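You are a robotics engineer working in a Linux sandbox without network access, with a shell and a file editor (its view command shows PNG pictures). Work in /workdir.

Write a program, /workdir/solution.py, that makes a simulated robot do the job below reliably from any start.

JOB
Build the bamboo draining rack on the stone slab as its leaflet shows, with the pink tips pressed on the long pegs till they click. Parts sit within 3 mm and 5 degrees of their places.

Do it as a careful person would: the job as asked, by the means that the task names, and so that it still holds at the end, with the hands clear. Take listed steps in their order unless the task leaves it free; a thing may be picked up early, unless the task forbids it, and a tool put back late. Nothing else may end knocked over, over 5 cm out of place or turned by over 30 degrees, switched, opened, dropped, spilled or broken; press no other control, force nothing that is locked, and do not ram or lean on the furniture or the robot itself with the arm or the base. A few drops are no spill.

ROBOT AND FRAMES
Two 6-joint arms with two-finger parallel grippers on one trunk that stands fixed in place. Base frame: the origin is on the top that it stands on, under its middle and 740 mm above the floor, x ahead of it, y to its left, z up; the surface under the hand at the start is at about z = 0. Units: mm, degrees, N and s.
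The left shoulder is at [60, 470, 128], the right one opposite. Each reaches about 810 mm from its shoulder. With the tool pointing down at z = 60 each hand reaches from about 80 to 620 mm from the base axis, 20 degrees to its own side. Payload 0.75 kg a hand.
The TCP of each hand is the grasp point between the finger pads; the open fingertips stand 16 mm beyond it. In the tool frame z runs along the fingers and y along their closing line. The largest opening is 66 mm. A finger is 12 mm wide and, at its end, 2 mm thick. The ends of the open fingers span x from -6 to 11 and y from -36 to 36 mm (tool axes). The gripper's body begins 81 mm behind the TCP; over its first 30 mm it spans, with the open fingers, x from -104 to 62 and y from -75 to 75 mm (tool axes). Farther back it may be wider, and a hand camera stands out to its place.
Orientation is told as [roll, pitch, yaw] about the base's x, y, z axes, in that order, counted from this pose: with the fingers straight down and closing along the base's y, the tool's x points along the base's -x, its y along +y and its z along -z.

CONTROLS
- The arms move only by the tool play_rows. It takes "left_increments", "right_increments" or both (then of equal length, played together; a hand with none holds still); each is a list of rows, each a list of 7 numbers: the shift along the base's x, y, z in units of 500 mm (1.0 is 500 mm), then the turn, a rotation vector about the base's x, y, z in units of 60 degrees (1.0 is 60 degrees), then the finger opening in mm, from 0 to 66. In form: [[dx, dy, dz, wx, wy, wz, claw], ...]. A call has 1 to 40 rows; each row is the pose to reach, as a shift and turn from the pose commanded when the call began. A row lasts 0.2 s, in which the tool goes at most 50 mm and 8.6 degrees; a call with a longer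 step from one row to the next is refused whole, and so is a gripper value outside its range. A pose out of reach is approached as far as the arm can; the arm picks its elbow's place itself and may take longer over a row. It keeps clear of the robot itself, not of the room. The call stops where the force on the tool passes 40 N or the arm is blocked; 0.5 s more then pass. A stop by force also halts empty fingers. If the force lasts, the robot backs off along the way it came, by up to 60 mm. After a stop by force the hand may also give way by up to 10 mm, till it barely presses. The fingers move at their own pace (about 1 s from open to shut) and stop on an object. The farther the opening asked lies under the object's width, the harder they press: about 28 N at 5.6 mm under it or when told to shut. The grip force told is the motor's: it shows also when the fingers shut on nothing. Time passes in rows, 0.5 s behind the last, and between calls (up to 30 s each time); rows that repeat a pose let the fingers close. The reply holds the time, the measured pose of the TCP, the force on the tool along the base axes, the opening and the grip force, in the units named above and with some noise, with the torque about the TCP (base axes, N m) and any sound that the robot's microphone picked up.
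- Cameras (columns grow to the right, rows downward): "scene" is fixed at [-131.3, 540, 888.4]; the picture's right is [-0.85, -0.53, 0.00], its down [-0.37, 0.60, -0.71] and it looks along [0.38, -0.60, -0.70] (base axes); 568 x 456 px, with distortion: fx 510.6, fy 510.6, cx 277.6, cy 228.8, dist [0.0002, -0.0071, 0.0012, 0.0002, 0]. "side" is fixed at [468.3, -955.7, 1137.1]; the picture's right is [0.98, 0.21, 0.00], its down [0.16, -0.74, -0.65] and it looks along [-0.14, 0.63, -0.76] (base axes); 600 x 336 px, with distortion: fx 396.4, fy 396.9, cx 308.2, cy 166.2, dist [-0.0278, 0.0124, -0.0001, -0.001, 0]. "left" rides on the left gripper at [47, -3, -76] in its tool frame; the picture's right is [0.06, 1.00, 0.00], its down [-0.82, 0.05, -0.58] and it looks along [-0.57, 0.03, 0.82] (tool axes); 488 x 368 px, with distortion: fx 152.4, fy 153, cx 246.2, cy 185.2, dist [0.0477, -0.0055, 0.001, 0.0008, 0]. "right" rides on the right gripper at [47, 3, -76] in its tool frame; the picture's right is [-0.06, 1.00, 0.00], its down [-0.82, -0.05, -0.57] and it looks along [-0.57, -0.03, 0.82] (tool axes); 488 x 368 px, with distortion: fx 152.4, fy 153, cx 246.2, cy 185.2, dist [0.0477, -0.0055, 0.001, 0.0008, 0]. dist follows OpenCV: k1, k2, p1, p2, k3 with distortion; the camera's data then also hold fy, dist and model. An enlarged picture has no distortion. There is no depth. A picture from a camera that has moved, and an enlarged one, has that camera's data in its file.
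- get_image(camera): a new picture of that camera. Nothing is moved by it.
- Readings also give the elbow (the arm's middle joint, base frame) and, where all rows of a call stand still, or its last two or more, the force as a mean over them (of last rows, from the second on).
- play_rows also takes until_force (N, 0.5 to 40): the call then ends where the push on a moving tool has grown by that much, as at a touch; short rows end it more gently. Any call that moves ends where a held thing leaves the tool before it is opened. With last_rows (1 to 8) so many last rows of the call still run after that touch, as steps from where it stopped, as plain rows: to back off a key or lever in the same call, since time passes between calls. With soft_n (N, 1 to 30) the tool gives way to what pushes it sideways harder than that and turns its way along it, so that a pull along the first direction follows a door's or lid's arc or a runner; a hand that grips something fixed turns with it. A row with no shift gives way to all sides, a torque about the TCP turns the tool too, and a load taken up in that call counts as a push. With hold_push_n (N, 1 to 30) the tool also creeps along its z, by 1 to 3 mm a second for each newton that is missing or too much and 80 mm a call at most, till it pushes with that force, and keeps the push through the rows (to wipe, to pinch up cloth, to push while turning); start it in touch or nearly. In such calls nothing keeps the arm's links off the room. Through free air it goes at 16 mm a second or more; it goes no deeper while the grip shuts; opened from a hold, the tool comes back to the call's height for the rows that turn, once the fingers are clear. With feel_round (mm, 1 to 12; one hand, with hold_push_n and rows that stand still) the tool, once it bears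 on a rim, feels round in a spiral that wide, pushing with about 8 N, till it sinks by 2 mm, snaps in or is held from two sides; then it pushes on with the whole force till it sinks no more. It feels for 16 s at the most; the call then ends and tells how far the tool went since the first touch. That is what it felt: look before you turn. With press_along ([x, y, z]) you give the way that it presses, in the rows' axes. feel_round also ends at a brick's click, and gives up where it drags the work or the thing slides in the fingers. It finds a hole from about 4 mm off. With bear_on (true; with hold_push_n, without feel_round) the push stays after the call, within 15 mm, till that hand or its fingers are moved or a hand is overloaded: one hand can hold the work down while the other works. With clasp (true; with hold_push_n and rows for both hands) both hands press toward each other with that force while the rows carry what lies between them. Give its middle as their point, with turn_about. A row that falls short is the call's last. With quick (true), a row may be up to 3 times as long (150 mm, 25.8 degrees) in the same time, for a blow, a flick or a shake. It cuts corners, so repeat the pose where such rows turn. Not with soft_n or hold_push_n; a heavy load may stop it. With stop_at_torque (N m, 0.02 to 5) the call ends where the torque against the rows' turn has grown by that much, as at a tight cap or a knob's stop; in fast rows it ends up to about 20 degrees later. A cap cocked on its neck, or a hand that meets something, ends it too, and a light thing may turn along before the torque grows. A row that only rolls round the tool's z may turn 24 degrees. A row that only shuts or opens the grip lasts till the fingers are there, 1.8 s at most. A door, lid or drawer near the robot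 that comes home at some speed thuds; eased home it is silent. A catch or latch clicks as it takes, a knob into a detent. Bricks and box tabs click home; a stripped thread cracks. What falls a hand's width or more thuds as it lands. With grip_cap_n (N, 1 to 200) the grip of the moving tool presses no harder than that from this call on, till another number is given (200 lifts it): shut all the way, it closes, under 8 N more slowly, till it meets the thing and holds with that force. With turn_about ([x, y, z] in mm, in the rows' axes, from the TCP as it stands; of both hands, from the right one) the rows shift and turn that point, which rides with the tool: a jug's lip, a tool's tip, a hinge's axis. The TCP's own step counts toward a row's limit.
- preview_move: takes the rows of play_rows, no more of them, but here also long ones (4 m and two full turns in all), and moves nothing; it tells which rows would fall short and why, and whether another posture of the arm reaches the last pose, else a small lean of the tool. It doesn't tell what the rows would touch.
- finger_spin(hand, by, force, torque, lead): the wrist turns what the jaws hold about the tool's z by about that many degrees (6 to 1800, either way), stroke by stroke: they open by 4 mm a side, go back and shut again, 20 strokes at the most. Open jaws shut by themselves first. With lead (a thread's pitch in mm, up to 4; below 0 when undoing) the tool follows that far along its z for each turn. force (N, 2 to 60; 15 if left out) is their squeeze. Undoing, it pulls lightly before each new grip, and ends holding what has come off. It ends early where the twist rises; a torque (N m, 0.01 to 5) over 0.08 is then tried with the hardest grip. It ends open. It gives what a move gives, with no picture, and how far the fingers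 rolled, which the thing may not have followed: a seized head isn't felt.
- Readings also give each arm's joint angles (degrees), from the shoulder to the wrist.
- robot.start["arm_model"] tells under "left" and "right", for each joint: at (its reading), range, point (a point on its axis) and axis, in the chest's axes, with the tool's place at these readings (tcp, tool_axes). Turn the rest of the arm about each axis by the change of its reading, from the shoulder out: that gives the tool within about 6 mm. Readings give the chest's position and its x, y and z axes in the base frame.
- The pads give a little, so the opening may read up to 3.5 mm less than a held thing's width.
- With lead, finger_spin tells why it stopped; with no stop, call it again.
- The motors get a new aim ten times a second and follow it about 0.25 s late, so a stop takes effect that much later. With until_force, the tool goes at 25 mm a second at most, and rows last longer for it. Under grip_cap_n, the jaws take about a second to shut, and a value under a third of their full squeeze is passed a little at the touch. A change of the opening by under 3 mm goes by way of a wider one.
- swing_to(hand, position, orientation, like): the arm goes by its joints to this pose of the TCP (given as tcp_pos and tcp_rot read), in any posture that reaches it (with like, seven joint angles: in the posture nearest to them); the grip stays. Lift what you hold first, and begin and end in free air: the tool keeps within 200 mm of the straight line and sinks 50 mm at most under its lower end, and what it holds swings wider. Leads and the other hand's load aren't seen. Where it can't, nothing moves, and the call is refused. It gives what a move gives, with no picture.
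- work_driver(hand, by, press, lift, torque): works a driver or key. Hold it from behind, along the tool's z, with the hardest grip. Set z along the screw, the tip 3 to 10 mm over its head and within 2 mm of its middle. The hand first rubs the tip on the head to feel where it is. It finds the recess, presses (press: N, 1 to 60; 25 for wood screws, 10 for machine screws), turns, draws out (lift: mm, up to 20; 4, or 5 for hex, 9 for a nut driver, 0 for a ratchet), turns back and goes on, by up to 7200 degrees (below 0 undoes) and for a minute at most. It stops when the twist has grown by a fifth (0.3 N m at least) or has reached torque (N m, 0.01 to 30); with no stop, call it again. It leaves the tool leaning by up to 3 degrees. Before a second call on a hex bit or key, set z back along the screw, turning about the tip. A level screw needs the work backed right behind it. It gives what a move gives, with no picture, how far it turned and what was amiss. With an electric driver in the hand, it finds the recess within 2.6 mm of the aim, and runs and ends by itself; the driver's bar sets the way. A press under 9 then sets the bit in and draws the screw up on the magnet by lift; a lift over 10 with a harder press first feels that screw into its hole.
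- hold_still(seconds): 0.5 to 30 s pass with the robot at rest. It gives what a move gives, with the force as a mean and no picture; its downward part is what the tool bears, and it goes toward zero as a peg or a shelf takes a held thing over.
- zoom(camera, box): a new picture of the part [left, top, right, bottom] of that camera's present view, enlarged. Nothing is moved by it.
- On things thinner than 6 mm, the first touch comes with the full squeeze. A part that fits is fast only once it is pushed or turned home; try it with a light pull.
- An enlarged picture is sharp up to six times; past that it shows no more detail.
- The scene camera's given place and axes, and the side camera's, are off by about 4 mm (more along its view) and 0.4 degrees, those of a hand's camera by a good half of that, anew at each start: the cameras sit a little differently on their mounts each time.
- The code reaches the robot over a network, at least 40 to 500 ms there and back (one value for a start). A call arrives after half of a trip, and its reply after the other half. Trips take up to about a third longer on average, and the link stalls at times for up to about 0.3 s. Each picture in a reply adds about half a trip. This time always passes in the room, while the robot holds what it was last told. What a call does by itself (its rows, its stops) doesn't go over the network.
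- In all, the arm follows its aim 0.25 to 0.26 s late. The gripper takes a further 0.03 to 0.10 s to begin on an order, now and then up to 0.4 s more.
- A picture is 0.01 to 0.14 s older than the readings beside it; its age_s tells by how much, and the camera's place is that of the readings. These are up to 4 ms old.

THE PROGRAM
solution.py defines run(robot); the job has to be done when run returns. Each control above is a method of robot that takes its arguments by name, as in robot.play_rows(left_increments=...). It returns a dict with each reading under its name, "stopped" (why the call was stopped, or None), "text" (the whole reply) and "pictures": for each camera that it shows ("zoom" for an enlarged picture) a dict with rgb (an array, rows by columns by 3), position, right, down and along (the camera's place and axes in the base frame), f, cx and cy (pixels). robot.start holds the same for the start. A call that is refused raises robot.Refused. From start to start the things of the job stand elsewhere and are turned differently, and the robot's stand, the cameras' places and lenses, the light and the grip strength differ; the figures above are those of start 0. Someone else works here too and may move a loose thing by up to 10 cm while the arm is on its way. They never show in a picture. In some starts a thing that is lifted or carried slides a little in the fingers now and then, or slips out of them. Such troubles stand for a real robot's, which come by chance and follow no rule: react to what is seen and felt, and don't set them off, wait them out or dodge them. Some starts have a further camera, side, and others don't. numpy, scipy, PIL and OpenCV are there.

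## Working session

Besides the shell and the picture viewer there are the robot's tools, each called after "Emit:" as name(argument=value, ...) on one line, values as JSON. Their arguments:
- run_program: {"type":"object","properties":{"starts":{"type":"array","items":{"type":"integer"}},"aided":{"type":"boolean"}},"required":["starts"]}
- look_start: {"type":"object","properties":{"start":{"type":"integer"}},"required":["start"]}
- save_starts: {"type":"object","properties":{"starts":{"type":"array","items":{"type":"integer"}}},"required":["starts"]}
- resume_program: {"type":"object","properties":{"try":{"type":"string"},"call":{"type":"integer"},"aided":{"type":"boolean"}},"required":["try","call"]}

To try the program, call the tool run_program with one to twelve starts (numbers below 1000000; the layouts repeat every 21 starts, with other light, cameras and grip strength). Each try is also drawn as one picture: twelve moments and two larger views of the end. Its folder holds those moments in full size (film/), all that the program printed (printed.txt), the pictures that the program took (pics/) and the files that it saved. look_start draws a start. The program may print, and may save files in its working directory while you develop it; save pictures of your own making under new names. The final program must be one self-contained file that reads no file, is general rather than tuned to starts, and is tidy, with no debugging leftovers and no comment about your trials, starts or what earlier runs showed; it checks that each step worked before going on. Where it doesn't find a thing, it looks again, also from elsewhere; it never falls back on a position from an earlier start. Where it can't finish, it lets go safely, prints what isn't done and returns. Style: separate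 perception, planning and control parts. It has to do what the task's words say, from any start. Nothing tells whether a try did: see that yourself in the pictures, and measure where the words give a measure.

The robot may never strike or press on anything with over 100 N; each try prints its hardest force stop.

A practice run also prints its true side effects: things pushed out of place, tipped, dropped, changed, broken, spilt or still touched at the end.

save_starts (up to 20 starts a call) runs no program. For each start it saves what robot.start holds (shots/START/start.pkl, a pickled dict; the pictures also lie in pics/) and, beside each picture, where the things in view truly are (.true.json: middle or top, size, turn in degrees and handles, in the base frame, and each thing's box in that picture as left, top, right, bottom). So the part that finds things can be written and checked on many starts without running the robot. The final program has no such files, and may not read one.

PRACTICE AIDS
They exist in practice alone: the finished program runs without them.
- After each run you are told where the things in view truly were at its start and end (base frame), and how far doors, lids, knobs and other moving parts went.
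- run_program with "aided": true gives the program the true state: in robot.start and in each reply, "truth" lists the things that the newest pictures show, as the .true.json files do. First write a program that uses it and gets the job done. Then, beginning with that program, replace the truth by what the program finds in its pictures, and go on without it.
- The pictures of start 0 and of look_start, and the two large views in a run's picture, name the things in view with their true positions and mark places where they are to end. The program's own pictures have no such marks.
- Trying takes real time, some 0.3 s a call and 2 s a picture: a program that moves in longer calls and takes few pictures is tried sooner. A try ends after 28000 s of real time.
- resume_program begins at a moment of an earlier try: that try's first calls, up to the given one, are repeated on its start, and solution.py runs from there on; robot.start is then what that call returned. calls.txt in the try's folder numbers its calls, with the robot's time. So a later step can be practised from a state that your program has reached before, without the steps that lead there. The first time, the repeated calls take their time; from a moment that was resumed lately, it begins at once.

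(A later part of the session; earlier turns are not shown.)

```bash
cd /workdir; wc -l src/*; cat src/80_job.py
```

```text
    85 src/00_math.py
   240 src/10_shapes.py
   169 src/20_edges.py
    72 src/30_chain.py
   259 src/40_belief.py
   159 src/50_eyes.py
   264 src/55_find.py
   118 src/56_search.py
   152 src/57_scene.py
    52 src/58_seats.py
    91 src/60_room.py
   282 src/65_grasps.py
   175 src/70_arm.py
   487 src/80_job.py
  2605 total

# ======================================================================== control: the job

SURVEY = {"right": ((5, 250, -5), (45, 250, -5), (85, 230, -5), (70, 430, 10), (52, 460, 12), (28, 460, 12), (5, 430, 5),
                    (10, 260, 0)),
          "left": ((20, 430, 10), (38, 460, 12), (60, 450, 10), (85, 300, 0), (55, 300, 0))}
SURVEY_HEIGHT = 290.0
PECKS = ((0, 0), (2.5, 0), (-2.5, 0), (0, 2.5), (0, -2.5))
PATIENCE, LOOKS = 12, 11


class Stuck(Exception):
    """The job can't be finished."""


def root_of(thing):
    return root_of(thing.parent) if isinstance(thing.parent, Thing) else thing


def corners_of(thing):
    return carry(thing.pose(), box_points(thing.shape.low, thing.shape.high, 1e3))


class Builder:
    """Does the leaflet's steps."""

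    def __init__(self, robot):
        self.belief = Belief()
        self.arms = [Arm(robot, self.belief, side) for side in ("right", "left")]
        self.eyes = [Eye(robot, self.belief, name) for name in ("scene", "side") if name in robot.start["pictures"]]
        self.scene = Scene(self.belief, [arm.chain.shoulder for arm in self.arms])
        self.planner = Planner(self.arms, self.scene)
        self.busy, self.seats = self.arms[1], {}

    # ---- moving

    def engage(self, arm):
        """Makes an arm the busy one, with the other out of its way."""
        if self.busy not in (None, arm):
            self.park(self.busy)
        self.busy = arm

    def travel(self, arm, goal):
        self.engage(arm)
        arm.follow(route(arm, self.planner.terrain(arm.held), moving_points(arm), attainable(arm.chain, goal)))

    def visit(self, arm, tool):
        """Takes a hand's camera to a place from which to look, or as near to it as the arm gets."""
        arm.grip = arm.grip if arm.held else WIDE_OPEN
        try:
            self.travel(arm, tool)
        except Trouble as trouble:
            self.planner.shun(arm, tool, 10)
            self.recover(trouble)

    def park(self, arm):
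        self.visit(arm, view_pose(arm, 15, 260, 0, 280))
        self.busy = None

    @staticmethod
    def align(arm, goal, keys, tolerance):
        """Glides to a tool pose till the given points, in tool axes, lie within the tolerance of their aims."""
        for attempt in range(4):
            arm.glide(goal)
            miss = np.linalg.norm((carry(arm.tool(), keys) - carry(goal, keys)) * (1, 1, 0.5), axis=1).max()
            if miss < tolerance + 0.3 * attempt:
                return
            arm.correct()
        if miss > 3.5:
            raise Trouble(f"the {arm.side} arm doesn't get to its aim")

    # ---- looking round

    def tour(self, swing=0):
        """Takes both hand cameras round over the table, calibrating them on the way; returns their views."""
        views = []
        for arm in self.arms:
            for bearing, radius, tilt in SURVEY[arm.side]:
                self.visit(arm, view_pose(arm, bearing + swing, radius, tilt, SURVEY_HEIGHT))
                if radius > 450:
                    arm.glide(arm.tool())
                if radius <= 300 and not arm.held:
                    arm.eye.calibrate()
                views.append(self.scene.view(arm.eye))
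                self.scene.discover(LARGE, views[-1:])
        return views

    def inspect(self, frame):
        """An enlarged view of a spot from close by."""
        arm, tool = self.planner.vantage(frame[:3, 3], 200)
        if self.busy is not arm or np.linalg.norm(arm.tool()[:3, 3] - tool[:3, 3]) > 60:
            self.visit(arm, tool)
        return [self.scene.close_view(self.scene.view(arm.eye), frame[:3, 3] + 50 * UP, 45)]

    def survey(self):
        """Finds the parts and what else stands on the table; looks again from elsewhere while any are missing."""
        views = self.tour()
        self.scene.review(views)
        views += [self.scene.view(eye, eye.wide) for eye in self.eyes]
        for swing in (-9, 9, None):
            self.scene.strangers = carve(views, self.belief.things)
            self.scene.discover(SMALL, views, self.inspect)
            if swing is None or not self.scene.missing(COUNTS):
                break
            views = self.tour(swing) + views[:13]
            self.scene.discover(LARGE, views)
        self.scene.strangers = carve(views, self.belief.things)

    def confirm(self, arm, thing):
        """Whether a thing is seen where it is believed to be, or at another of the places that it may have kept."""
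        before = self.belief.snapshot()
        for haunt in [None] + thing.haunts:
            if haunt:
                self.scene.lay(thing, haunt.base, haunt.frame, 2, 1)
            if thing.parent is not None and thing.kind.endswith("peg"):
                self.belief.loosen(thing, spread(0.1, (3, 3, 0)))
            if self.scene.look(arm.eye, corners_of(thing)).get(thing, 0) > 0.55:
                return True
            self.belief.restore(before)
        return False

    def seek(self, thing):
        """Looks for a thing that isn't where it was: nearby from several places, then all over the table."""
        spot, views, search = thing.middle() * (1, 1, 0), [], Search(self.scene, thing)
        region = WORKTOP & (np.linalg.norm(GRID - spot[:2], axis=-1) < 200)
        for attempt in range(LOOKS):
            if attempt == LOOKS // 2:
                views, search, region = self.tour(), Search(self.scene, thing), WORKTOP
            else:
                arm, tool = self.planner.vantage(spot, 220 + 25 * (attempt % 3), [view.camera()[:3, 3] for view in views[-4:]])
                self.visit(arm, tool)
                views.append(self.scene.view(arm.eye))
                if attempt < 3 and self.confirm(arm, thing):
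                    return
            if not thing.awkward and self.scene.locate(thing, find(thing.kind, views, region),
                                                    self.inspect if thing.kind in SMALL else lambda frame: views):
                return
            frames = search.frames(views, region) if thing.kind in HOLDS else []
            if frames and attempt != LOOKS // 2:
                views.append(self.scene.close_view(views[-1], frames[0][:3, 3], min(thing.shape.size.max() / 2 + 12, 70)))
            if frames:
                spot = frames[0][:3, 3] * (1, 1, 0)
            if attempt > 1 and any(self.scene.adopt(thing, lookalikes(thing.kind, frame), views, True) for frame in frames[:2]):
                thing.awkward = True
                return
        raise Stuck(f"a {thing.kind} can't be found")

    def examine(self, peg):
        """Looks closely which end of a fallen long peg is the thin one."""
        arm, tool = self.planner.vantage(peg.middle(), 200)
        self.visit(arm, tool)
        view = self.scene.close_view(self.scene.view(arm.eye), peg.middle(), 70)
        lead = spigot_lead(view, peg.pose())
        peg.doubtful = abs(lead) < 5 and not peg.doubtful
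        if lead < 0:
            self.scene.suppose(peg, peg.pose() @ pose(UP * LONG_PEG, turn((np.pi, 0, 0))))
        arm.eye.observe(view.picture, [peg])

    @staticmethod
    def miss(thing):
        thing.astray = True
        return Trouble(f"the {thing.kind} isn't where it was")

    # ---- taking a part

    def pick(self, arm, thing, grasp):
        root, width, above = root_of(thing), girth(thing.shape, grasp), overhang(thing.shape, thing.pose(), grasp)
        span = width + 2 * abs(carry(inverse(grasp), thing.shape.middle)[1])
        self.planner.shun(arm, thing.pose() @ grasp, 3)
        arm.grip = opening_for(self.planner.terrain(thing), thing.pose() @ grasp, span)
        self.travel(arm, raised(thing.pose() @ grasp, above + HOVER))
        self.belief.loosen(root, *sliding(root, 1.2, 0.5))
        wide = self.scene.look(arm.eye)
        close = self.scene.look(arm.eye, around(pose(thing.top()), 45))
        if close.get(thing, 0) < FAINT or wide.get(thing, 1) < FAINT / 2:
            raise self.miss(thing if wide.get(root, 0) > 0.5 else root)
        if arm.grip - span < 14:
            self.align(arm, raised(thing.pose() @ grasp, above + 4), FINGERTIP[None], 1.0)
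        self.align(arm, thing.pose() @ grasp, FINGERTIP[None], 1.3)
        stood, opening = thing.pose(), arm.grip
        arm.set_grip(0)
        if not -4 < arm.width() - width < 2:
            arm.set_grip(opening)
            raise self.miss(root)
        self.take(arm, thing, stood)
        if root is not thing:
            arm.relax()
            arm.glide(raised(arm.tool(), PULL), 2.5, settle=False)
            self.belief.loosen(root, *sliding(root, 2.5, 1))

    def take(self, arm, thing, stood):
        """Hands a part over to the arm in the filter; the pads have centred it and squared it up."""
        thing.haunts = [Seat(thing.kind, thing.parent, thing.value, 0 if thing.parent is None else PULL - 6)]
        held = squared(thing.shape, inverse(arm.tool()) @ stood, np.array([0, 1, 0]))
        held[1, 3] -= carry(held, thing.shape.middle)[1]
        self.belief.put(thing, arm.hand, held, spread((1.0, 0.35, 1.0), (0.5, 1.2, 0.5)), arm.tool())
        arm.held = thing

    # ---- setting a part down

    def sight_held(self, arm, points, slides):
        """Looks at the held part, which may have slid along the pads; returns its support and that of all in view.

        Of the slides to allow for, a longer one is taken only if it fits the pictures clearly better.
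        """
        thing, eye = arm.held, arm.eye
        pictures = [eye.shot(), eye.shot(eye.box_round(points, 3))]
        before, best = self.belief.snapshot(), (-1, None, None)
        for slide in slides:
            self.belief.restore(before)
            self.belief.loosen(thing, spread((slide, 0.1, slide), (0.2, 1.3 * slide, 0.2)), arm.tool())
            supports = [eye.observe(picture, self.belief.things) for picture in pictures]
            mark = np.mean([support[thing] for support in supports if thing in support] or [0])
            if mark > best[0] + 0.18:
                best = (mark, supports[0], self.belief.snapshot())
            if best[0] > 0.75:
                break
        self.belief.restore(best[2])
        return best[:2]

    def approach(self, arm, seat):
        """Looks at the held part and at its seat from above everything, then takes it down to just over the seat."""
        thing, grasped = arm.held, arm.held.value
        self.travel(arm, self.planner.showing(arm, seat.way(thing)(seat.depth + 18)))
        points = carry(thing.pose(), outline_points(thing.shape))
        seen = carry(inverse(arm.eye.node.pose()), points)
        far_end = pose(points[np.argmin(seen[:, 1] / np.linalg.norm(seen, axis=1))])
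        mark, support = self.sight_held(arm, around(far_end, 35), (2, 6, 15))
        if mark < FAINT:
            raise Trouble(f"the {thing.kind} can't be made out in the hand")
        if np.linalg.norm(to_twist(inverse(grasped) @ thing.value) / spread(8, 5)) > 1:
            raise Trouble(f"the {thing.kind} has slid in the fingers")
        if seat.base:
            self.check_base(root_of(seat.base), support, 1)
        self.travel(arm, seat.way(thing)(seat.depth + 18))

    def check_base(self, root, support, unseen):
        if np.median([support[member] for member in self.scene.family(root) if member in support] or [unseen]) < FAINT:
            raise self.miss(root)

    def release(self, arm, parent, sigma):
        thing = arm.held
        arm.relax()
        where, grasp, arm.held = thing.pose(), inverse(thing.value), None
        self.belief.put(thing, parent, where if parent is None else inverse(parent.pose()) @ where, sigma)
        arm.set_grip(opening_for(self.planner.terrain(thing), arm.tool(), girth(thing.shape, grasp)))
        arm.follow(rise(arm, arm.tool(), arm.tool()[2, 3] + overhang(thing.shape, where, grasp) + HOVER))

    def set_down(self, arm, seat):
        thing = arm.held
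        self.lower(arm, seat.way(thing), 18, -1, 2)
        self.release(arm, None, spread(1, 1))
        rest = flat(0, 0, 0, yaw_of(thing.pose() @ inverse(seat.pose()))) @ seat.pose()
        self.scene.lay(thing, None, flat(*(thing.middle() - carry(rest, thing.shape.middle))[:2]) @ rest, 2.5, 1)
        self.scene.look(arm.eye)

    @staticmethod
    def lower(arm, way, start, end, push):
        """Goes down through the given heights with the friction shaken out, and bears on the part at the end."""
        heights = np.r_[np.linspace(start, end, int((start - end) / 2) + 4), [end] * 5]
        pushes = np.clip(np.arange(len(heights)) - len(heights) + 7, 0, 4) / 4 * push
        bearing = arm.bearing(arm.held.pose()[:3, 3], -UP)
        joints = np.array([arm.joints_for(way(height)) for height in heights]) + pushes[:, None] * bearing
        arm.play(joints + shaking(np.r_[np.full(len(heights) - 3, 1.8), 1.2, 0.7, 0]))

    @staticmethod
    def feel_round(arm, way, height, radius):
        """Circles outward under a light push, so that the part finds its opening."""
        shares = np.r_[np.linspace(0.25, 1, 26), 0.7, 0.4, 0, 0]
        circle = [pose((share * radius * np.cos(i * 0.6), share * radius * np.sin(i * 0.6), 0)) @ way(height)
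                  for i, share in enumerate(shares)]
        bearing = arm.bearing(arm.held.pose()[:3, 3], -2 * UP)
        arm.play(np.array([arm.joints_for(tool) for tool in circle]) + bearing + shaking(1.8 * np.ceil(shares)))

    def line_up(self, arm, seat):
        """Looks closely at the held part and its seat together, and brings the one just over the other."""
        thing, root, way = arm.held, root_of(seat.base), seat.way(arm.held)
        mouth = around(raised(seat.pose(), seat.depth), 45)
        self.belief.loosen(root, *sliding(root, 0.8, 0.25))
        if seat.base is not root:
            self.belief.loosen(seat.base, spread((0.2, 0.2, 0.1), (0.6, 0.6, 0)))
        self.check_base(root, self.sight_held(arm, mouth, (0.5, 5))[1], 0)
        arm.glide(way(seat.depth + 4))
        self.scene.look(arm.eye, mouth)
        self.align(arm, way(seat.depth + 2.5), carry(thing.value, seat.keys), 1.2)

    def insert(self, arm, seat):
        """Feels the held part home, trying round about if it stays on the rim; False if it doesn't get there."""
        def left():
            return seat.miss(arm.held)[1]

        entry, arm.clicked = seat.depth - 4, False
        for aside in PECKS:
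            way = seat.way(arm.held, aside)
            self.lower(arm, way, seat.depth + (5 if any(aside) else 2.5), entry, 0)
            if left() > entry + 2:
                self.feel_round(arm, way, entry, 3.0)
            if left() <= entry + 2 or arm.clicked:
                break
        else:
            return False
        self.lower(arm, way, entry, 0, 3)
        if seat.kind == "tip":
            return self.press(arm, way)
        if left() > 1.5:
            self.feel_round(arm, way, 0, 2.0)
        return left() < max(2.5, seat.depth - 10)

    @staticmethod
    def press(arm, way):
        """Pushes harder and harder along the peg till the tip clicks."""
        bearing = arm.bearing(arm.held.pose()[:3, 3], -UP)
        for force in (6, 9, 12, 16, 20):
            if not arm.clicked:
                arm.play(arm.joints_for(way(0)) + force * bearing + shaking([1.2, 1.2, 0.8, 0.5, 0]))
        return arm.clicked

    def check_seated(self, arm, thing, seat):
        """Looks whether a part that was let go has settled in its seat."""
        above = seat.miss(thing)[1]
        if above > 2.5:
            self.belief.put(thing, seat.base, raised(seat.frame, above / 2), spread((1.2, 1.2, above / 2), (1.2, 1.2, 0)))
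        support = self.scene.look(arm.eye, around(pose(thing.top()), 60))
        beside, above = seat.miss(thing)
        if arm.clicked:
            return
        if support.get(thing, 1) < FAINT / 2:
            thing.haunts = [seat]
            raise self.miss(thing)
        if beside > (3.5 if seat.keys.any() else 6) or above > (3 if seat.keys.any() else 4):
            raise Trouble(f"the {thing.kind} doesn't sit right")

    def put_down(self, arm, seat):
        """Brings the held part to a seat or to a place on the table and leaves it there."""
        thing = arm.held
        self.approach(arm, seat)
        if seat.base is None:
            return self.set_down(arm, seat)
        thing.haunts = thing.haunts[:1] + [seat]
        self.line_up(arm, seat)
        if not self.insert(arm, seat):
            raise Trouble(f"the {thing.kind} doesn't go in")
        self.release(arm, seat.base, spread(1.2, (0.4, 1.2, 0.8) if seat.keys.any() else (1.2, 1.2, 0)))
        self.check_seated(arm, thing, seat)

    def fix(self, thing, seat, spin):
        """Notes a part as sitting in a seat."""
        lean = 0.8 if thing.kind.endswith("peg") else 0.05
        self.belief.put(thing, seat.base, seat.spun(spin).frame, spread((0.3, 0.3, 0.1), (lean, lean, 0.1)))
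        thing.built, seat.part = root_of(thing).kind == "slab", thing

    def place(self, move):
        seat = move.seat.spun(move.spin)
        self.planner.shun(move.arm, seat.pose() @ inverse(move.thing.value), 1.5)
        self.put_down(move.arm, seat)
        if seat.base:
            self.fix(move.thing, move.seat, move.spin)

    # ---- the steps

    def recover(self, trouble):
        """Takes the strain out of the busy arm and notes a part that has left its fingers."""
        print(f"setback: {trouble}")
        arm = self.busy
        if arm is None:
            return
        if arm.lost_hold():
            thing, where, arm.held = arm.held, arm.held.pose(), None
            thing.astray = thing.awkward = True
            self.scene.lay(thing, None, flat(*carry(where, thing.shape.middle)[:2], 0, yaw_of(where)), 1, 1)
        elif arm.reply["stopped"]:
            self.planner.shun(arm, arm.tool_at(arm.aim), 20)
        with suppress(Trouble):
            arm.anchor(arm.linkage.q)

    def find_strays(self, seats):
        """Seeks the things that aren't where they were; a part that turns up in an empty seat counts as built."""
        for thing in [thing for thing in self.belief.things if thing.astray]:
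            self.seek(thing)
            thing.astray, thing.haunts = False, []
            for seat in seats:
                spin = yaw_of(inverse(seat.pose()) @ thing.pose())
                spin = np.pi * round(spin / np.pi) if seat.keys.any() else spin
                if thing.kind == seat.kind != "tip" and thing.parent is seat.base and max(seat.spun(spin).miss(thing)) < 2.5:
                    self.fix(thing, seat, spin)

    def transfer(self, things, seats):
        """Takes one of the things to one of the seats, or to a place on the way; False if no arm can."""
        for _ in range(12):
            move = self.planner.next_move(things, seats)
            if move.cost >= RISKY:
                break
            arm, thing = move.arm, move.thing
            self.engage(arm)
            grasp = move.grasp if arm.held else self.planner.pick_grasp(move)
            ends = [move.seat.spun(move.spin).pose() @ move.grasp] + ([] if arm.held else [thing.pose() @ grasp])
            barred = [tool for tool in ends if not arm.reaches(tool)]
            if not barred:
                if not arm.held:
                    self.pick(arm, thing, grasp)
                self.place(move)
                return True
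            self.planner.shun(arm, barred[0], FAR)
        return False

    def make_room(self, spot):
        """Moves the peg that stands nearest to a spot to a farther hole of its holder."""
        def distance(item):
            return np.linalg.norm(item.pose()[:2, 3] - spot[:2])

        for holder in self.scene.of_kind("holder"):
            pegs = [peg for peg in self.scene.family(holder)[1:] if distance(peg) < 130]
            if pegs:
                peg = min(pegs, key=distance)
                holes = [hole for hole in empty_holes(peg.kind, holder, self.scene) if distance(hole) > distance(peg) + 50]
                if holes:
                    self.transfer([peg], holes)

    def advance(self, kind, seats):
        """Seats one more part of a kind, or brings one within reach."""
        things = [arm.held for arm in self.arms if arm.held] or self.scene.loose(kind)
        if not things:
            raise Stuck(f"a {kind} is missing")
        for thing in things:
            if kind == "long peg" and thing.awkward and thing.parent is None:
                self.examine(thing)
        if things[0].kind == kind and self.transfer(things, seats):
            return
        self.put_back()
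        if things[0].awkward:
            self.make_room(things[0].middle())
        for thing in things:
            thing.awkward = True
        raise Trouble(f"no arm can bring a {kind} to its place")

    def put_back(self):
        """Returns what the hands hold to where it was taken from."""
        for arm in self.arms:
            if arm.held:
                self.put_down(arm, arm.held.haunts[0])

    def step(self, kind):
        """Fills the seats of one kind, for as long as the setbacks are few."""
        seats = self.seats.setdefault(kind, seats_for(kind, self.scene))
        for _ in range(2 * len(seats) + PATIENCE):
            empty = [seat for seat in seats if seat.part is None]
            if not empty:
                return
            try:
                if any(thing.astray for thing in self.belief.things):
                    self.find_strays(empty)
                else:
                    self.advance(kind, empty)
            except Trouble as trouble:
                self.recover(trouble)
        raise Stuck(f"too many setbacks with a {kind}")

    def build(self):
        if self.scene.missing(["slab"]):
            raise Stuck("the slab can't be found")
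        for kind in STEPS:
            self.step(kind)

    def finish(self):
        """Leaves nothing in the hands and takes them clear of the rack."""
        for task in (self.put_back, self.put_back, lambda: self.busy and self.park(self.busy)):
            try:
                task()
            except Trouble as trouble:
                self.recover(trouble)

    def undone(self):
        """The number of parts of each kind that aren't in their places."""
        left = {kind: count - sum(thing.built for thing in self.scene.of_kind(kind)) for kind, count in STEPS.items()}
        return {kind: count for kind, count in left.items() if count}


def run(robot):
    builder = Builder(robot)
    try:
        builder.survey()
        builder.build()
    except (Trouble, Stuck) as reason:
        builder.recover(f"{reason}; giving up")
    builder.finish()
    undone = builder.undone()
    print("not in place: " + ", ".join(f"{count} x {kind}" for kind, count in undone.items()) if undone else "the rack is built")
```

```bash
cd /workdir; cat src/57_scene.py src/50_eyes.py; cat dev/rp.py; cat /tmp/r74.py /tmp/r76.py
```

```text
# ======================================================================== perception: the scene

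COUNTS = {"slab": 1, "rail": 2, "plate": 1, "bar": 4, "holder": 1, "cup": 1, "tip": 4}
LARGE, SMALL = ("slab", "rail", "plate", "bar", "holder"), ("cup", "tip")
UNSEEN_HEIGHT = 245
NOWHERE = flat(-3000, 0, 0, -np.pi / 2)
WORKTOP = np.all((GRID > (-50, -640)) & (GRID < (740, 480)), -1)


def around(frame, radius):
    """Points that span a patch round a pose."""
    return frame[:3, 3] + radius * np.vstack([np.eye(3)[:2], -np.eye(3)[:2]])


def sliding(thing, shift, angle):
    """The doubt of a thing that may have slid and turned on what bears it, and the frame in which that is given."""
    spins_unseen = thing.shape.round and abs(thing.pose()[2, 2]) > 0.99
    return spread((shift, shift, 0.01), (0.01, 0.01, 0.01 if spins_unseen else angle)), pose(thing.middle())


class Scene:
    """What is known of the table, and the ways to learn more."""

    def __init__(self, belief, shoulders):
        self.belief, self.beyond_robot = belief, np.linalg.norm(GRID, axis=-1) > 75
        for shoulder in shoulders:
            self.beyond_robot &= np.linalg.norm(GRID - shoulder[:2], axis=-1) > 160
        self.strangers = np.full(CELLS, UNSEEN_HEIGHT, np.float32)

    def clutter(self):
        """The heights of what is neither a known thing nor the robot."""
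        return self.strangers * self.beyond_robot

    def of_kind(self, kind):
        return [thing for thing in self.belief.things if thing.kind == kind]

    def loose(self, kind):
        return [thing for thing in self.of_kind(kind) if not thing.built]

    def family(self, root):
        """A thing with all that stands on it."""
        return [root] + [member for thing in self.belief.things if thing.parent is root for member in self.family(thing)]

    def missing(self, kinds):
        return [kind for kind in kinds if len(self.of_kind(kind)) < COUNTS[kind]]

    def lay(self, thing, parent, frame, shift, angle):
        """Puts a thing at a pose from which it may have slid by about a shift and turned by about an angle."""
        self.belief.put(thing, parent, frame, np.zeros(6))
        self.belief.loosen(thing, *sliding(thing, shift, angle))

    def look(self, eye, points=None):
        """Fits one picture, enlarged round the points if any are given; returns the support of the things in it."""
        picture = eye.shot(None if points is None else eye.box_round(points, 3))
        return eye.observe(picture, self.belief.things)

    def view(self, eye, picture=None):
        """Fits a whole picture and keeps it for finding things."""
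        picture = picture or eye.shot()
        eye.observe(picture, self.belief.things)
        return View(eye, picture)

    def close_view(self, view, spot, radius):
        """An enlarged view of the space round a spot, taken from where the given view was."""
        eye = view.eye
        return View(eye, eye.shot(eye.box_round(spot + box_points(-np.ones(3), np.ones(3), 2) * radius, 5)), view.table)

    def create(self, kind):
        """A new thing, not yet placed; a holder comes with its pegs."""
        thing = self.belief.add(Thing(kind, NOWHERE), np.zeros(6))
        if kind == "holder":
            for peg, hole in zip(["long peg"] * 4 + ["short peg"] * 4, HOLDER_HOLES):
                self.belief.add(Thing(peg, hole, thing), spread((0.7, 0.7, 0.1), (0.8, 0.8, 0.01)))
        return thing

    def taken(self, frame, root):
        """Whether another thing stands where this one is proposed."""
        for other in self.belief.things:
            if other.parent is None and other is not root:
                inside = carry(inverse(other.pose()), frame[:3, 3])[:2]
                if np.all(np.abs(inside) < other.shape.high[:2] + 4) and (other.kind != "slab" or root.kind == "holder"):
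                    return True
        return False

    def suppose(self, thing, frame):
        """Puts a part that fell at a pose that was found by its rough outline."""
        rest, angle = rested(thing.shape, frame), 14 if thing.kind == "tip" else 3
        if rest is not None:
            return self.lay(thing, None, rest, 3, angle)
        sigma = spread(2, (angle, angle, 0.01) if thing.shape.round else (6, 2, 2))
        return self.belief.put(thing, None, frame, sigma, frame @ pose(thing.shape.middle))

    def merit(self, root, frame, views, fallen):
        """Puts a thing at a pose and fits it to the views that show it best; returns how well they bear it out."""
        if fallen:
            self.suppose(root, frame)
        else:
            self.lay(root, None, frame, 60, 15)
        family, marks = self.family(root), []

        def showing(view):
            shown = view.pixels(carry(frame, box_points(root.shape.low, root.shape.high, 25)))[1]
            return shown.mean() ** 4 * view.picture.focal[0] / np.linalg.norm(view.camera()[:3, 3] - frame[:3, 3])

        for rank, view in enumerate(sorted(views, key=showing, reverse=True)[:3]):
            with view.eye.back_at(view.stance):
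                if rank == 0 and not fallen:
                    self.belief.tie(root, view.eye.node, 6, 3)
                support = view.eye.observe(view.picture, family)
            matches = {thing: view.agreement(self.belief.things, thing) for thing in support}
            if matches.get(root):
                values = [support[thing] * min(1, match[0] / 0.8) for thing, match in matches.items() if match]
                marks.append(((support[root] * min(1, matches[root][0] / 0.8) + np.mean(values)) / 2, matches[root][1]))
        return np.mean(marks, 0) if marks else np.zeros(2)

    def adopt(self, root, frames, views, fallen=False):
        """Gives a thing the best of several poses, if the views bear that out."""
        before, trials = self.belief.snapshot(), []
        for frame in frames:
            merit, shading = self.merit(root, frame, views, fallen)
            trials.append((merit + 0.5 * shading * (fallen or root.kind == "rail"), merit, self.belief.snapshot()))
            self.belief.restore(before)
        _, merit, state = max(trials, key=lambda trial: trial[0])
        self.belief.restore(state if merit > 0.55 else before)
        return merit > 0.55

    def locate(self, root, frames, views_of):
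        """Tries likely poses on the table for a thing, either way round if that matters; True once one is borne out."""
        while frames:
            frame = frames.pop(0)
            spins = (0, np.pi) if root.kind in ("rail", "holder") else (np.pi * (frame[:3, 0] @ root.pose()[:3, 0] < 0),)
            if not self.taken(frame, root) and self.adopt(root, [frame @ flat(0, 0, 0, spin) for spin in spins], views_of(frame)):
                return True
        return False

    def discover(self, kinds, views, views_of=None):
        """Adds the things of these kinds that the views show and that aren't known yet."""
        for kind in self.missing(kinds):
            frames = find(kind, views, WORKTOP)
            while frames and self.missing([kind]):
                thing = self.create(kind)
                if not self.locate(thing, frames, views_of or (lambda frame: views)):
                    for member in self.family(thing):
                        self.belief.remove(member)

    def review(self, views):
        """With the cameras now calibrated by first guesses, finds the large things anew in all views together."""
        for thing in list(self.belief.things):
            self.belief.remove(thing)
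        self.belief.cov *= 2
        self.discover(LARGE, views)
# ======================================================================== perception: cameras

# A finger's outline as its hand's camera sees it, in tool axes, with y counted from the pad.
FINGER = np.array([(-27.3, 7.2, -56.7), (-1.1, -0.25, 14.6), (9.1, -0.1, 15.15), (19.4, 28.8, -42.2),
                   (24.5, 31.5, -42.5), (23.5, 32.5, -49), (21.3, 32, -54.6), (19, 28, -59.7), (5, 52, -75),
                   (-18, 52, -84), (-18, 6, -75)])
FINGERTIP_X, FINGERTIP_Z, WIDE_OPEN = 4.0, 15.2, 66.0


def finger_outline(opening, side):
    return FINGER * (1, side, 1) + (0, side * opening / 2, 0)


class Eye:
    """A camera that stands fixed in the room."""

    def __init__(self, robot, belief, name, parent=None):
        self.robot, self.belief, self.name = robot, belief, name
        self.wide = Picture(robot.start["pictures"][name])
        self.node = self.mount(parent)

    def mount(self, parent):
        return self.belief.add(Node(self.wide.told), spread((3, 3, 6), 0.4))

    def stance(self):
        """What it takes, besides the calibration, to tell later where the camera is now."""
        return None

    def camera_at(self, stance):
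        return self.node.pose()

    def stand_at(self, stance):
        pass

    @contextmanager
    def back_at(self, stance):
        """Lets a picture be fitted that was taken with the camera elsewhere."""
        now = self.stance()
        self.stand_at(stance)
        yield
        self.stand_at(now)

    def pixels(self, points):
        seen = carry(inverse(self.node.pose()), points)
        return self.wide.project(seen[seen[:, 2] > 10])

    def box_round(self, points, most):
        """The part of the view that holds the points, enlarged by no more than `most`; None for all of it."""
        pixels, size = self.pixels(points), self.wide.size
        if not len(pixels):
            return None
        low, high = np.clip(pixels.min(0) - 6, 0, size), np.clip(pixels.max(0) + 6, 0, size)
        half = size / 2 * max(np.max((high - low) / size), 1 / most)
        if half[0] > 0.42 * size[0]:
            return None
        middle = np.clip((low + high) / 2, half, size - half)
        return [int(round(v)) for v in np.r_[middle - half, middle + half]]

    def shot(self, box=None):
        if box is None:
            return Picture(self.robot.get_image(camera=self.name)["pictures"][self.name])
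        return Picture(self.robot.zoom(camera=self.name, box=box)["pictures"]["zoom"])

    def observe(self, picture, things):
        return self.belief.observe(picture, self.node, list(things))


class HandEye(Eye):
    """The camera on a gripper, with the filter's nodes for that arm's true pose."""

    SLACK = spread(0.35, 0.08)

    def __init__(self, robot, belief, name, chain, read):
        self.linkage = belief.add(Linkage(chain, read), Linkage.SIGMA)
        self.hand = belief.add(Node(np.eye(4), self.linkage), self.SLACK)
        self.read, self.opening, self.readings = read, robot.start[name + "_grip_width"], 1
        super().__init__(robot, belief, name, self.hand)

    def mount(self, parent):
        self.told = inverse(self.read) @ self.wide.told
        return self.belief.add(Node(self.told, parent), spread((1.3, 1.3, 3.5), 0.3))

    def stance(self):
        return self.linkage.q

    def camera_at(self, stance):
        return self.linkage.tool_at(stance) @ self.hand.value @ self.node.value

    def stand_at(self, q):
        """The farther the hand went, the more its unmodelled error has changed."""
        way = to_twist(inverse(self.linkage.chain.tool(self.linkage.q)) @ self.linkage.chain.tool(q))
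        self.belief.fade(self.hand, np.exp(-np.linalg.norm(way * (1, 1, 1, 150, 150, 150)) / 150), self.SLACK)
        self.linkage.stand_at(q)

    def follow(self, read, opening):
        self.read, self.opening = read, opening
        self.stand_at(self.linkage.chain.joints(read))

    def shot(self, box=None):
        picture = super().shot(box)
        self.readings += 1
        drift = to_twist(inverse(self.read @ self.told) @ picture.told)
        self.told = self.told @ from_twist(np.clip(drift, -spread(0.4, 0.15), spread(0.4, 0.15)) / self.readings)
        self.linkage.stand_at(self.linkage.chain.joints(picture.told @ inverse(self.told)))
        self.hide_fingers(picture)
        return picture

    def hide_fingers(self, picture):
        to_camera, steps = inverse(self.node.value), np.linspace(0, 1, 4, endpoint=False)[:, None, None]
        for side in (-1, 1):
            corners = finger_outline(self.opening, side)
            outline = (corners + steps * (np.roll(corners, -1, 0) - corners)).transpose(1, 0, 2).reshape(-1, 3)
            pixels = np.clip(picture.project(carry(to_camera, outline)), -9000, 9000)
            cv2.fillPoly(picture.hidden, [np.rint(pixels).astype(np.int32)], 1)
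        picture.hidden[max(0, int(picture.centre[1] + 0.95 * picture.focal[1])):] = 1
        margin = 2 * int(1.5 + picture.focal[0] / 130) + 1
        picture.hidden = cv2.dilate(picture.hidden, np.ones((margin, margin), np.uint8))

    def fingertip_edges(self, picture, side):
        """Points on a fingertip's outline in camera axes, their pixels and outward normals."""
        corners = carry(inverse(self.node.value), finger_outline(WIDE_OPEN, side))
        points, normals = [], []
        for first, shares in enumerate((np.linspace(0.65, 0.98, 12), np.linspace(0.15, 0.85, 6), np.linspace(0.05, 0.5, 12))):
            points.append(corners[first] + shares[:, None] * (corners[first + 1] - corners[first]))
            along = unit(np.diff(picture.project(points[-1][[0, -1]]), axis=0))[0]
            normals.append(np.tile(side * np.array([along[1], -along[0]]), (len(shares), 1)))
        return np.vstack(points), np.vstack(normals)

    def calibrate(self):
        """Corrects the camera's mount by the outlines of the wide open fingertips; True if they were made out."""
        corners = np.vstack([finger_outline(WIDE_OPEN, side)[1:3] for side in (-1, 1)])
        picture = self.shot(self.box_round(carry(self.hand.pose(), corners * (3, 1.4, 1)), 3))
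        level, rows, misses = picture.tones[..., 0].copy(), [], []
        shifts = np.mgrid[-22:23, -22:23].reshape(2, -1).T
        across = np.arange(-3, 3.1, 0.25)
        for side in (-1, 1):
            points, normals = self.fingertip_edges(picture, side)
            pixels, slopes = picture.slopes(points)
            outer, inner = (Picture.sample(level, pixels + shifts[:, None] + s * normals) for s in (1.5, -1.5))
            shift = shifts[np.argmax(np.minimum(outer - inner, 0.3).sum(1))]
            line = (pixels + shift)[:, None] + across[:, None] * normals[:, None]
            rise = np.diff(Picture.sample(picture.smooth.mean(2), line), axis=1)
            weight = np.maximum(rise, 0) ** 2 + 1e-9
            clear = (rise.sum(1) > 35) & np.all((pixels + shift > 4) & (pixels + shift < picture.size - 5), 1)
            if min(part.sum() for part in np.split(clear, (12, 18))) < 3:
                return False
            slope = np.einsum("ni,nij->nj", normals, slopes)
            rows.append(-np.c_[slope, np.cross(points, slope)][clear])
            misses.append((normals @ shift + weight @ (across[1:] - 0.125) / weight.sum(1))[clear])
        rows, misses = np.vstack(rows), np.concatenate(misses)
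        rest = misses - rows @ np.linalg.lstsq(rows, misses, rcond=None)[0]
        if np.percentile(np.abs(rest), 80) > 0.6:
            return False
        full = np.zeros((len(rows), len(self.belief.cov)))
        full[:, self.node.span] = rows
        self.belief.measure(full, misses, np.hypot(1.5, 5 * rest))
        return True


# offline replay of a plain run's saved pictures:  b=replay('035_start74');  p=shot(b,n,side,opening)
exec(open('/workdir/dev/sk.py').read())
class Fake:
    class Refused(Exception): pass
    def __init__(s,run):
        s.dir=f'/workdir/runs/{run}/pics/'; s.start=pickle.load(open(f'/workdir/shots/{run.split("start")[-1]}/start.pkl','rb')); s.n=None
        s.names={int(f[:-4].split('_')[0]):f[:-4].split('_')[1] for f in os.listdir(s.dir) if f.endswith('.png') and not f.startswith('000')}
    def data(s):
        base=s.dir+f'{s.n:03}_{s.names[s.n]}'; d=json.load(open(base+'.json')); d['rgb']=np.array(Image.open(base+'.png').convert('RGB')); return d
    def get_image(s,camera): return {'pictures':{camera:s.data()}}
    def zoom(s,camera,box): return {'pictures':{'zoom':s.data()}}
def side_of(b,n):
    nm=b.fake.names
    ks=sorted(nm); i=ks.index(n)
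    if nm[n]=='zoom' and i+1<len(ks) and ks[i+1]==n+1 and nm[ks[i+1]]!='zoom': return nm[ks[i+1]]
    while nm[ks[i]]=='zoom': i-=1
    return nm[ks[i]]
def arm_of(b,n): return b.arms[side_of(b,n)=='left']
def shot(b,n,opening=66):
    e=arm_of(b,n).eye; b.fake.n=n; e.opening=opening
    e.follow(Picture(b.fake.data()).told@inverse(e.told),opening); return e.shot()
def replay(run):
    f=Fake(run); b=Builder(f); b.fake=f; views=[]; ks=sorted(f.names)
    while len(views)<13:
        n=ks.pop(0); e=arm_of(b,n).eye
        if f.names[n]=='zoom': shot(b,n); e.calibrate()
        else: views.append(b.scene.view(e,shot(b,n))); b.scene.discover(LARGE,views[-1:])
    b.scene.review(views); views+=[b.scene.view(e,e.wide) for e in b.eyes]; b.scene.strangers=carve(views,b.belief.things); b.views=views
    b.scene.discover(SMALL,views)
    return b
def overlay(b,eye,picture,k=1.0,label=''):
    im=cv2.resize(picture.rgb,None,fx=k,fy=k,interpolation=cv2.INTER_CUBIC); e=b.belief.edges(picture,eye.node,b.belief.things)
    off,st=e.search(4); met=np.any((st>0)&(np.abs(off)<.4+2.2*e.noise[:,None]),1)
    for px,ok in zip(e.pixels,met): cv2.circle(im,tuple((((px+.5)*k-.5)*16).astype(int)),16,(0,255,0) if ok else (255,0,0),-1,cv2.LINE_AA,4)
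    cv2.putText(im,label,(4,im.shape[0]-8),0,.6,(255,255,0)); return im
def tw(T): return to_twist(T)/spread(1,1)
def build_up(b,kinds):
    for kind in kinds:
        for seat,t in zip(seats_for(kind,b.scene),b.scene.loose(kind)): b.fix(t,seat,0)
exec(open('/workdir/dev/rp.py').read())
ims=[]
for s in sys.argv[1:]:
    b=replay('035_start'+s); nm=b.fake.names; ks=sorted(nm)
    done=0
    for n in ks[19:60]:
        if nm[n]=='zoom': continue
        arm=arm_of(b,n); e=arm.eye; p=shot(b,n,42); tip=carry(arm.tool(),FINGERTIP)
        rails=[r for r in b.scene.of_kind('rail') if np.linalg.norm(carry(r.pose(),(18,0,0))[:2]-tip[:2])<14 and tip[2]<85 and not r.built]
        if not rails: continue
        r=rails[0]; r.built=True; b.belief.loosen(r,*sliding(r,1.2,.5)); before=b.belief.snapshot(); out=[]
        for k in (-2,-1,0,1,2):
            r.value=r.value@flat(45*k,0); sup=e.observe(p,[r]); out.append(round(sup.get(r,-1),2))
            if s=='74' and not done and k in(0,2,-2): ims.append(overlay(b,e,p,1.1,f'{n} shift {45*k}'))
            b.belief.restore(before)
        done=1; print(s,n,out,'looks to dowel' if (inverse(r.pose())@e.node.pose())[0,2]>0 else 'looks to notches',flush=True)
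if ims: sheet(ims,3)
exec(open('/workdir/dev/rp.py').read())
b=replay('035_start76'); build_up(b,['rail','bar','plate','long peg','tip']); arm=b.arms[0]; e=arm.eye
for n in (613,614): e.observe(shot(b,n,32),b.belief.things)
peg=max(b.scene.of_kind('short peg'),key=lambda t:t.middle()[0])
print(tw(inverse(peg.pose())@arm.tool()@pose(rotation=TOOL_DOWN)))
g=upright_styles('short peg')[1][0]
b.belief.put(peg,arm.hand,inverse(g),spread((1.0,.35,1.0),(.5,1.2,.5)),arm.tool()); arm.held=peg
base=b.belief.snapshot(); ims=[]

for pair in ((622,623),(628,629),(634,635),(640,641),(749,750)):
    b.belief.restore(base); ps=[shot(b,n,11) for n in pair]; before=b.belief.snapshot(); res=[]
    for drop in (0,18):
      for swing in (0,20,-20):
        b.belief.restore(before)
        down=-UP@arm.tool()[:3,:3]*(1,0,1)
        peg.value=pose(FINGERTIP,turn((0,swing*DEG,0)))@pose(drop*down-FINGERTIP)@peg.value
        b.belief.loosen(peg,spread((8,.3,8),(1.5,11,1.5)),arm.tool())
        sup=[e.observe(p,b.belief.things) for p in ps]
        m=np.mean([s.get(peg,0) for s in sup]); res.append((m,drop,swing,tw(g@peg.value),b.belief.snapshot()))
    print(pair,' '.join(f'{r[0]:.2f}' for r in res)); res.sort(key=lambda r:-r[0])
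    for r in res[:1]: print('   ',round(r[0],2),r[1:4])
    b.belief.restore(res[0][4]); ims.append(overlay(b,e,ps[1],.7,str(pair)))
sheet(ims,5)
```

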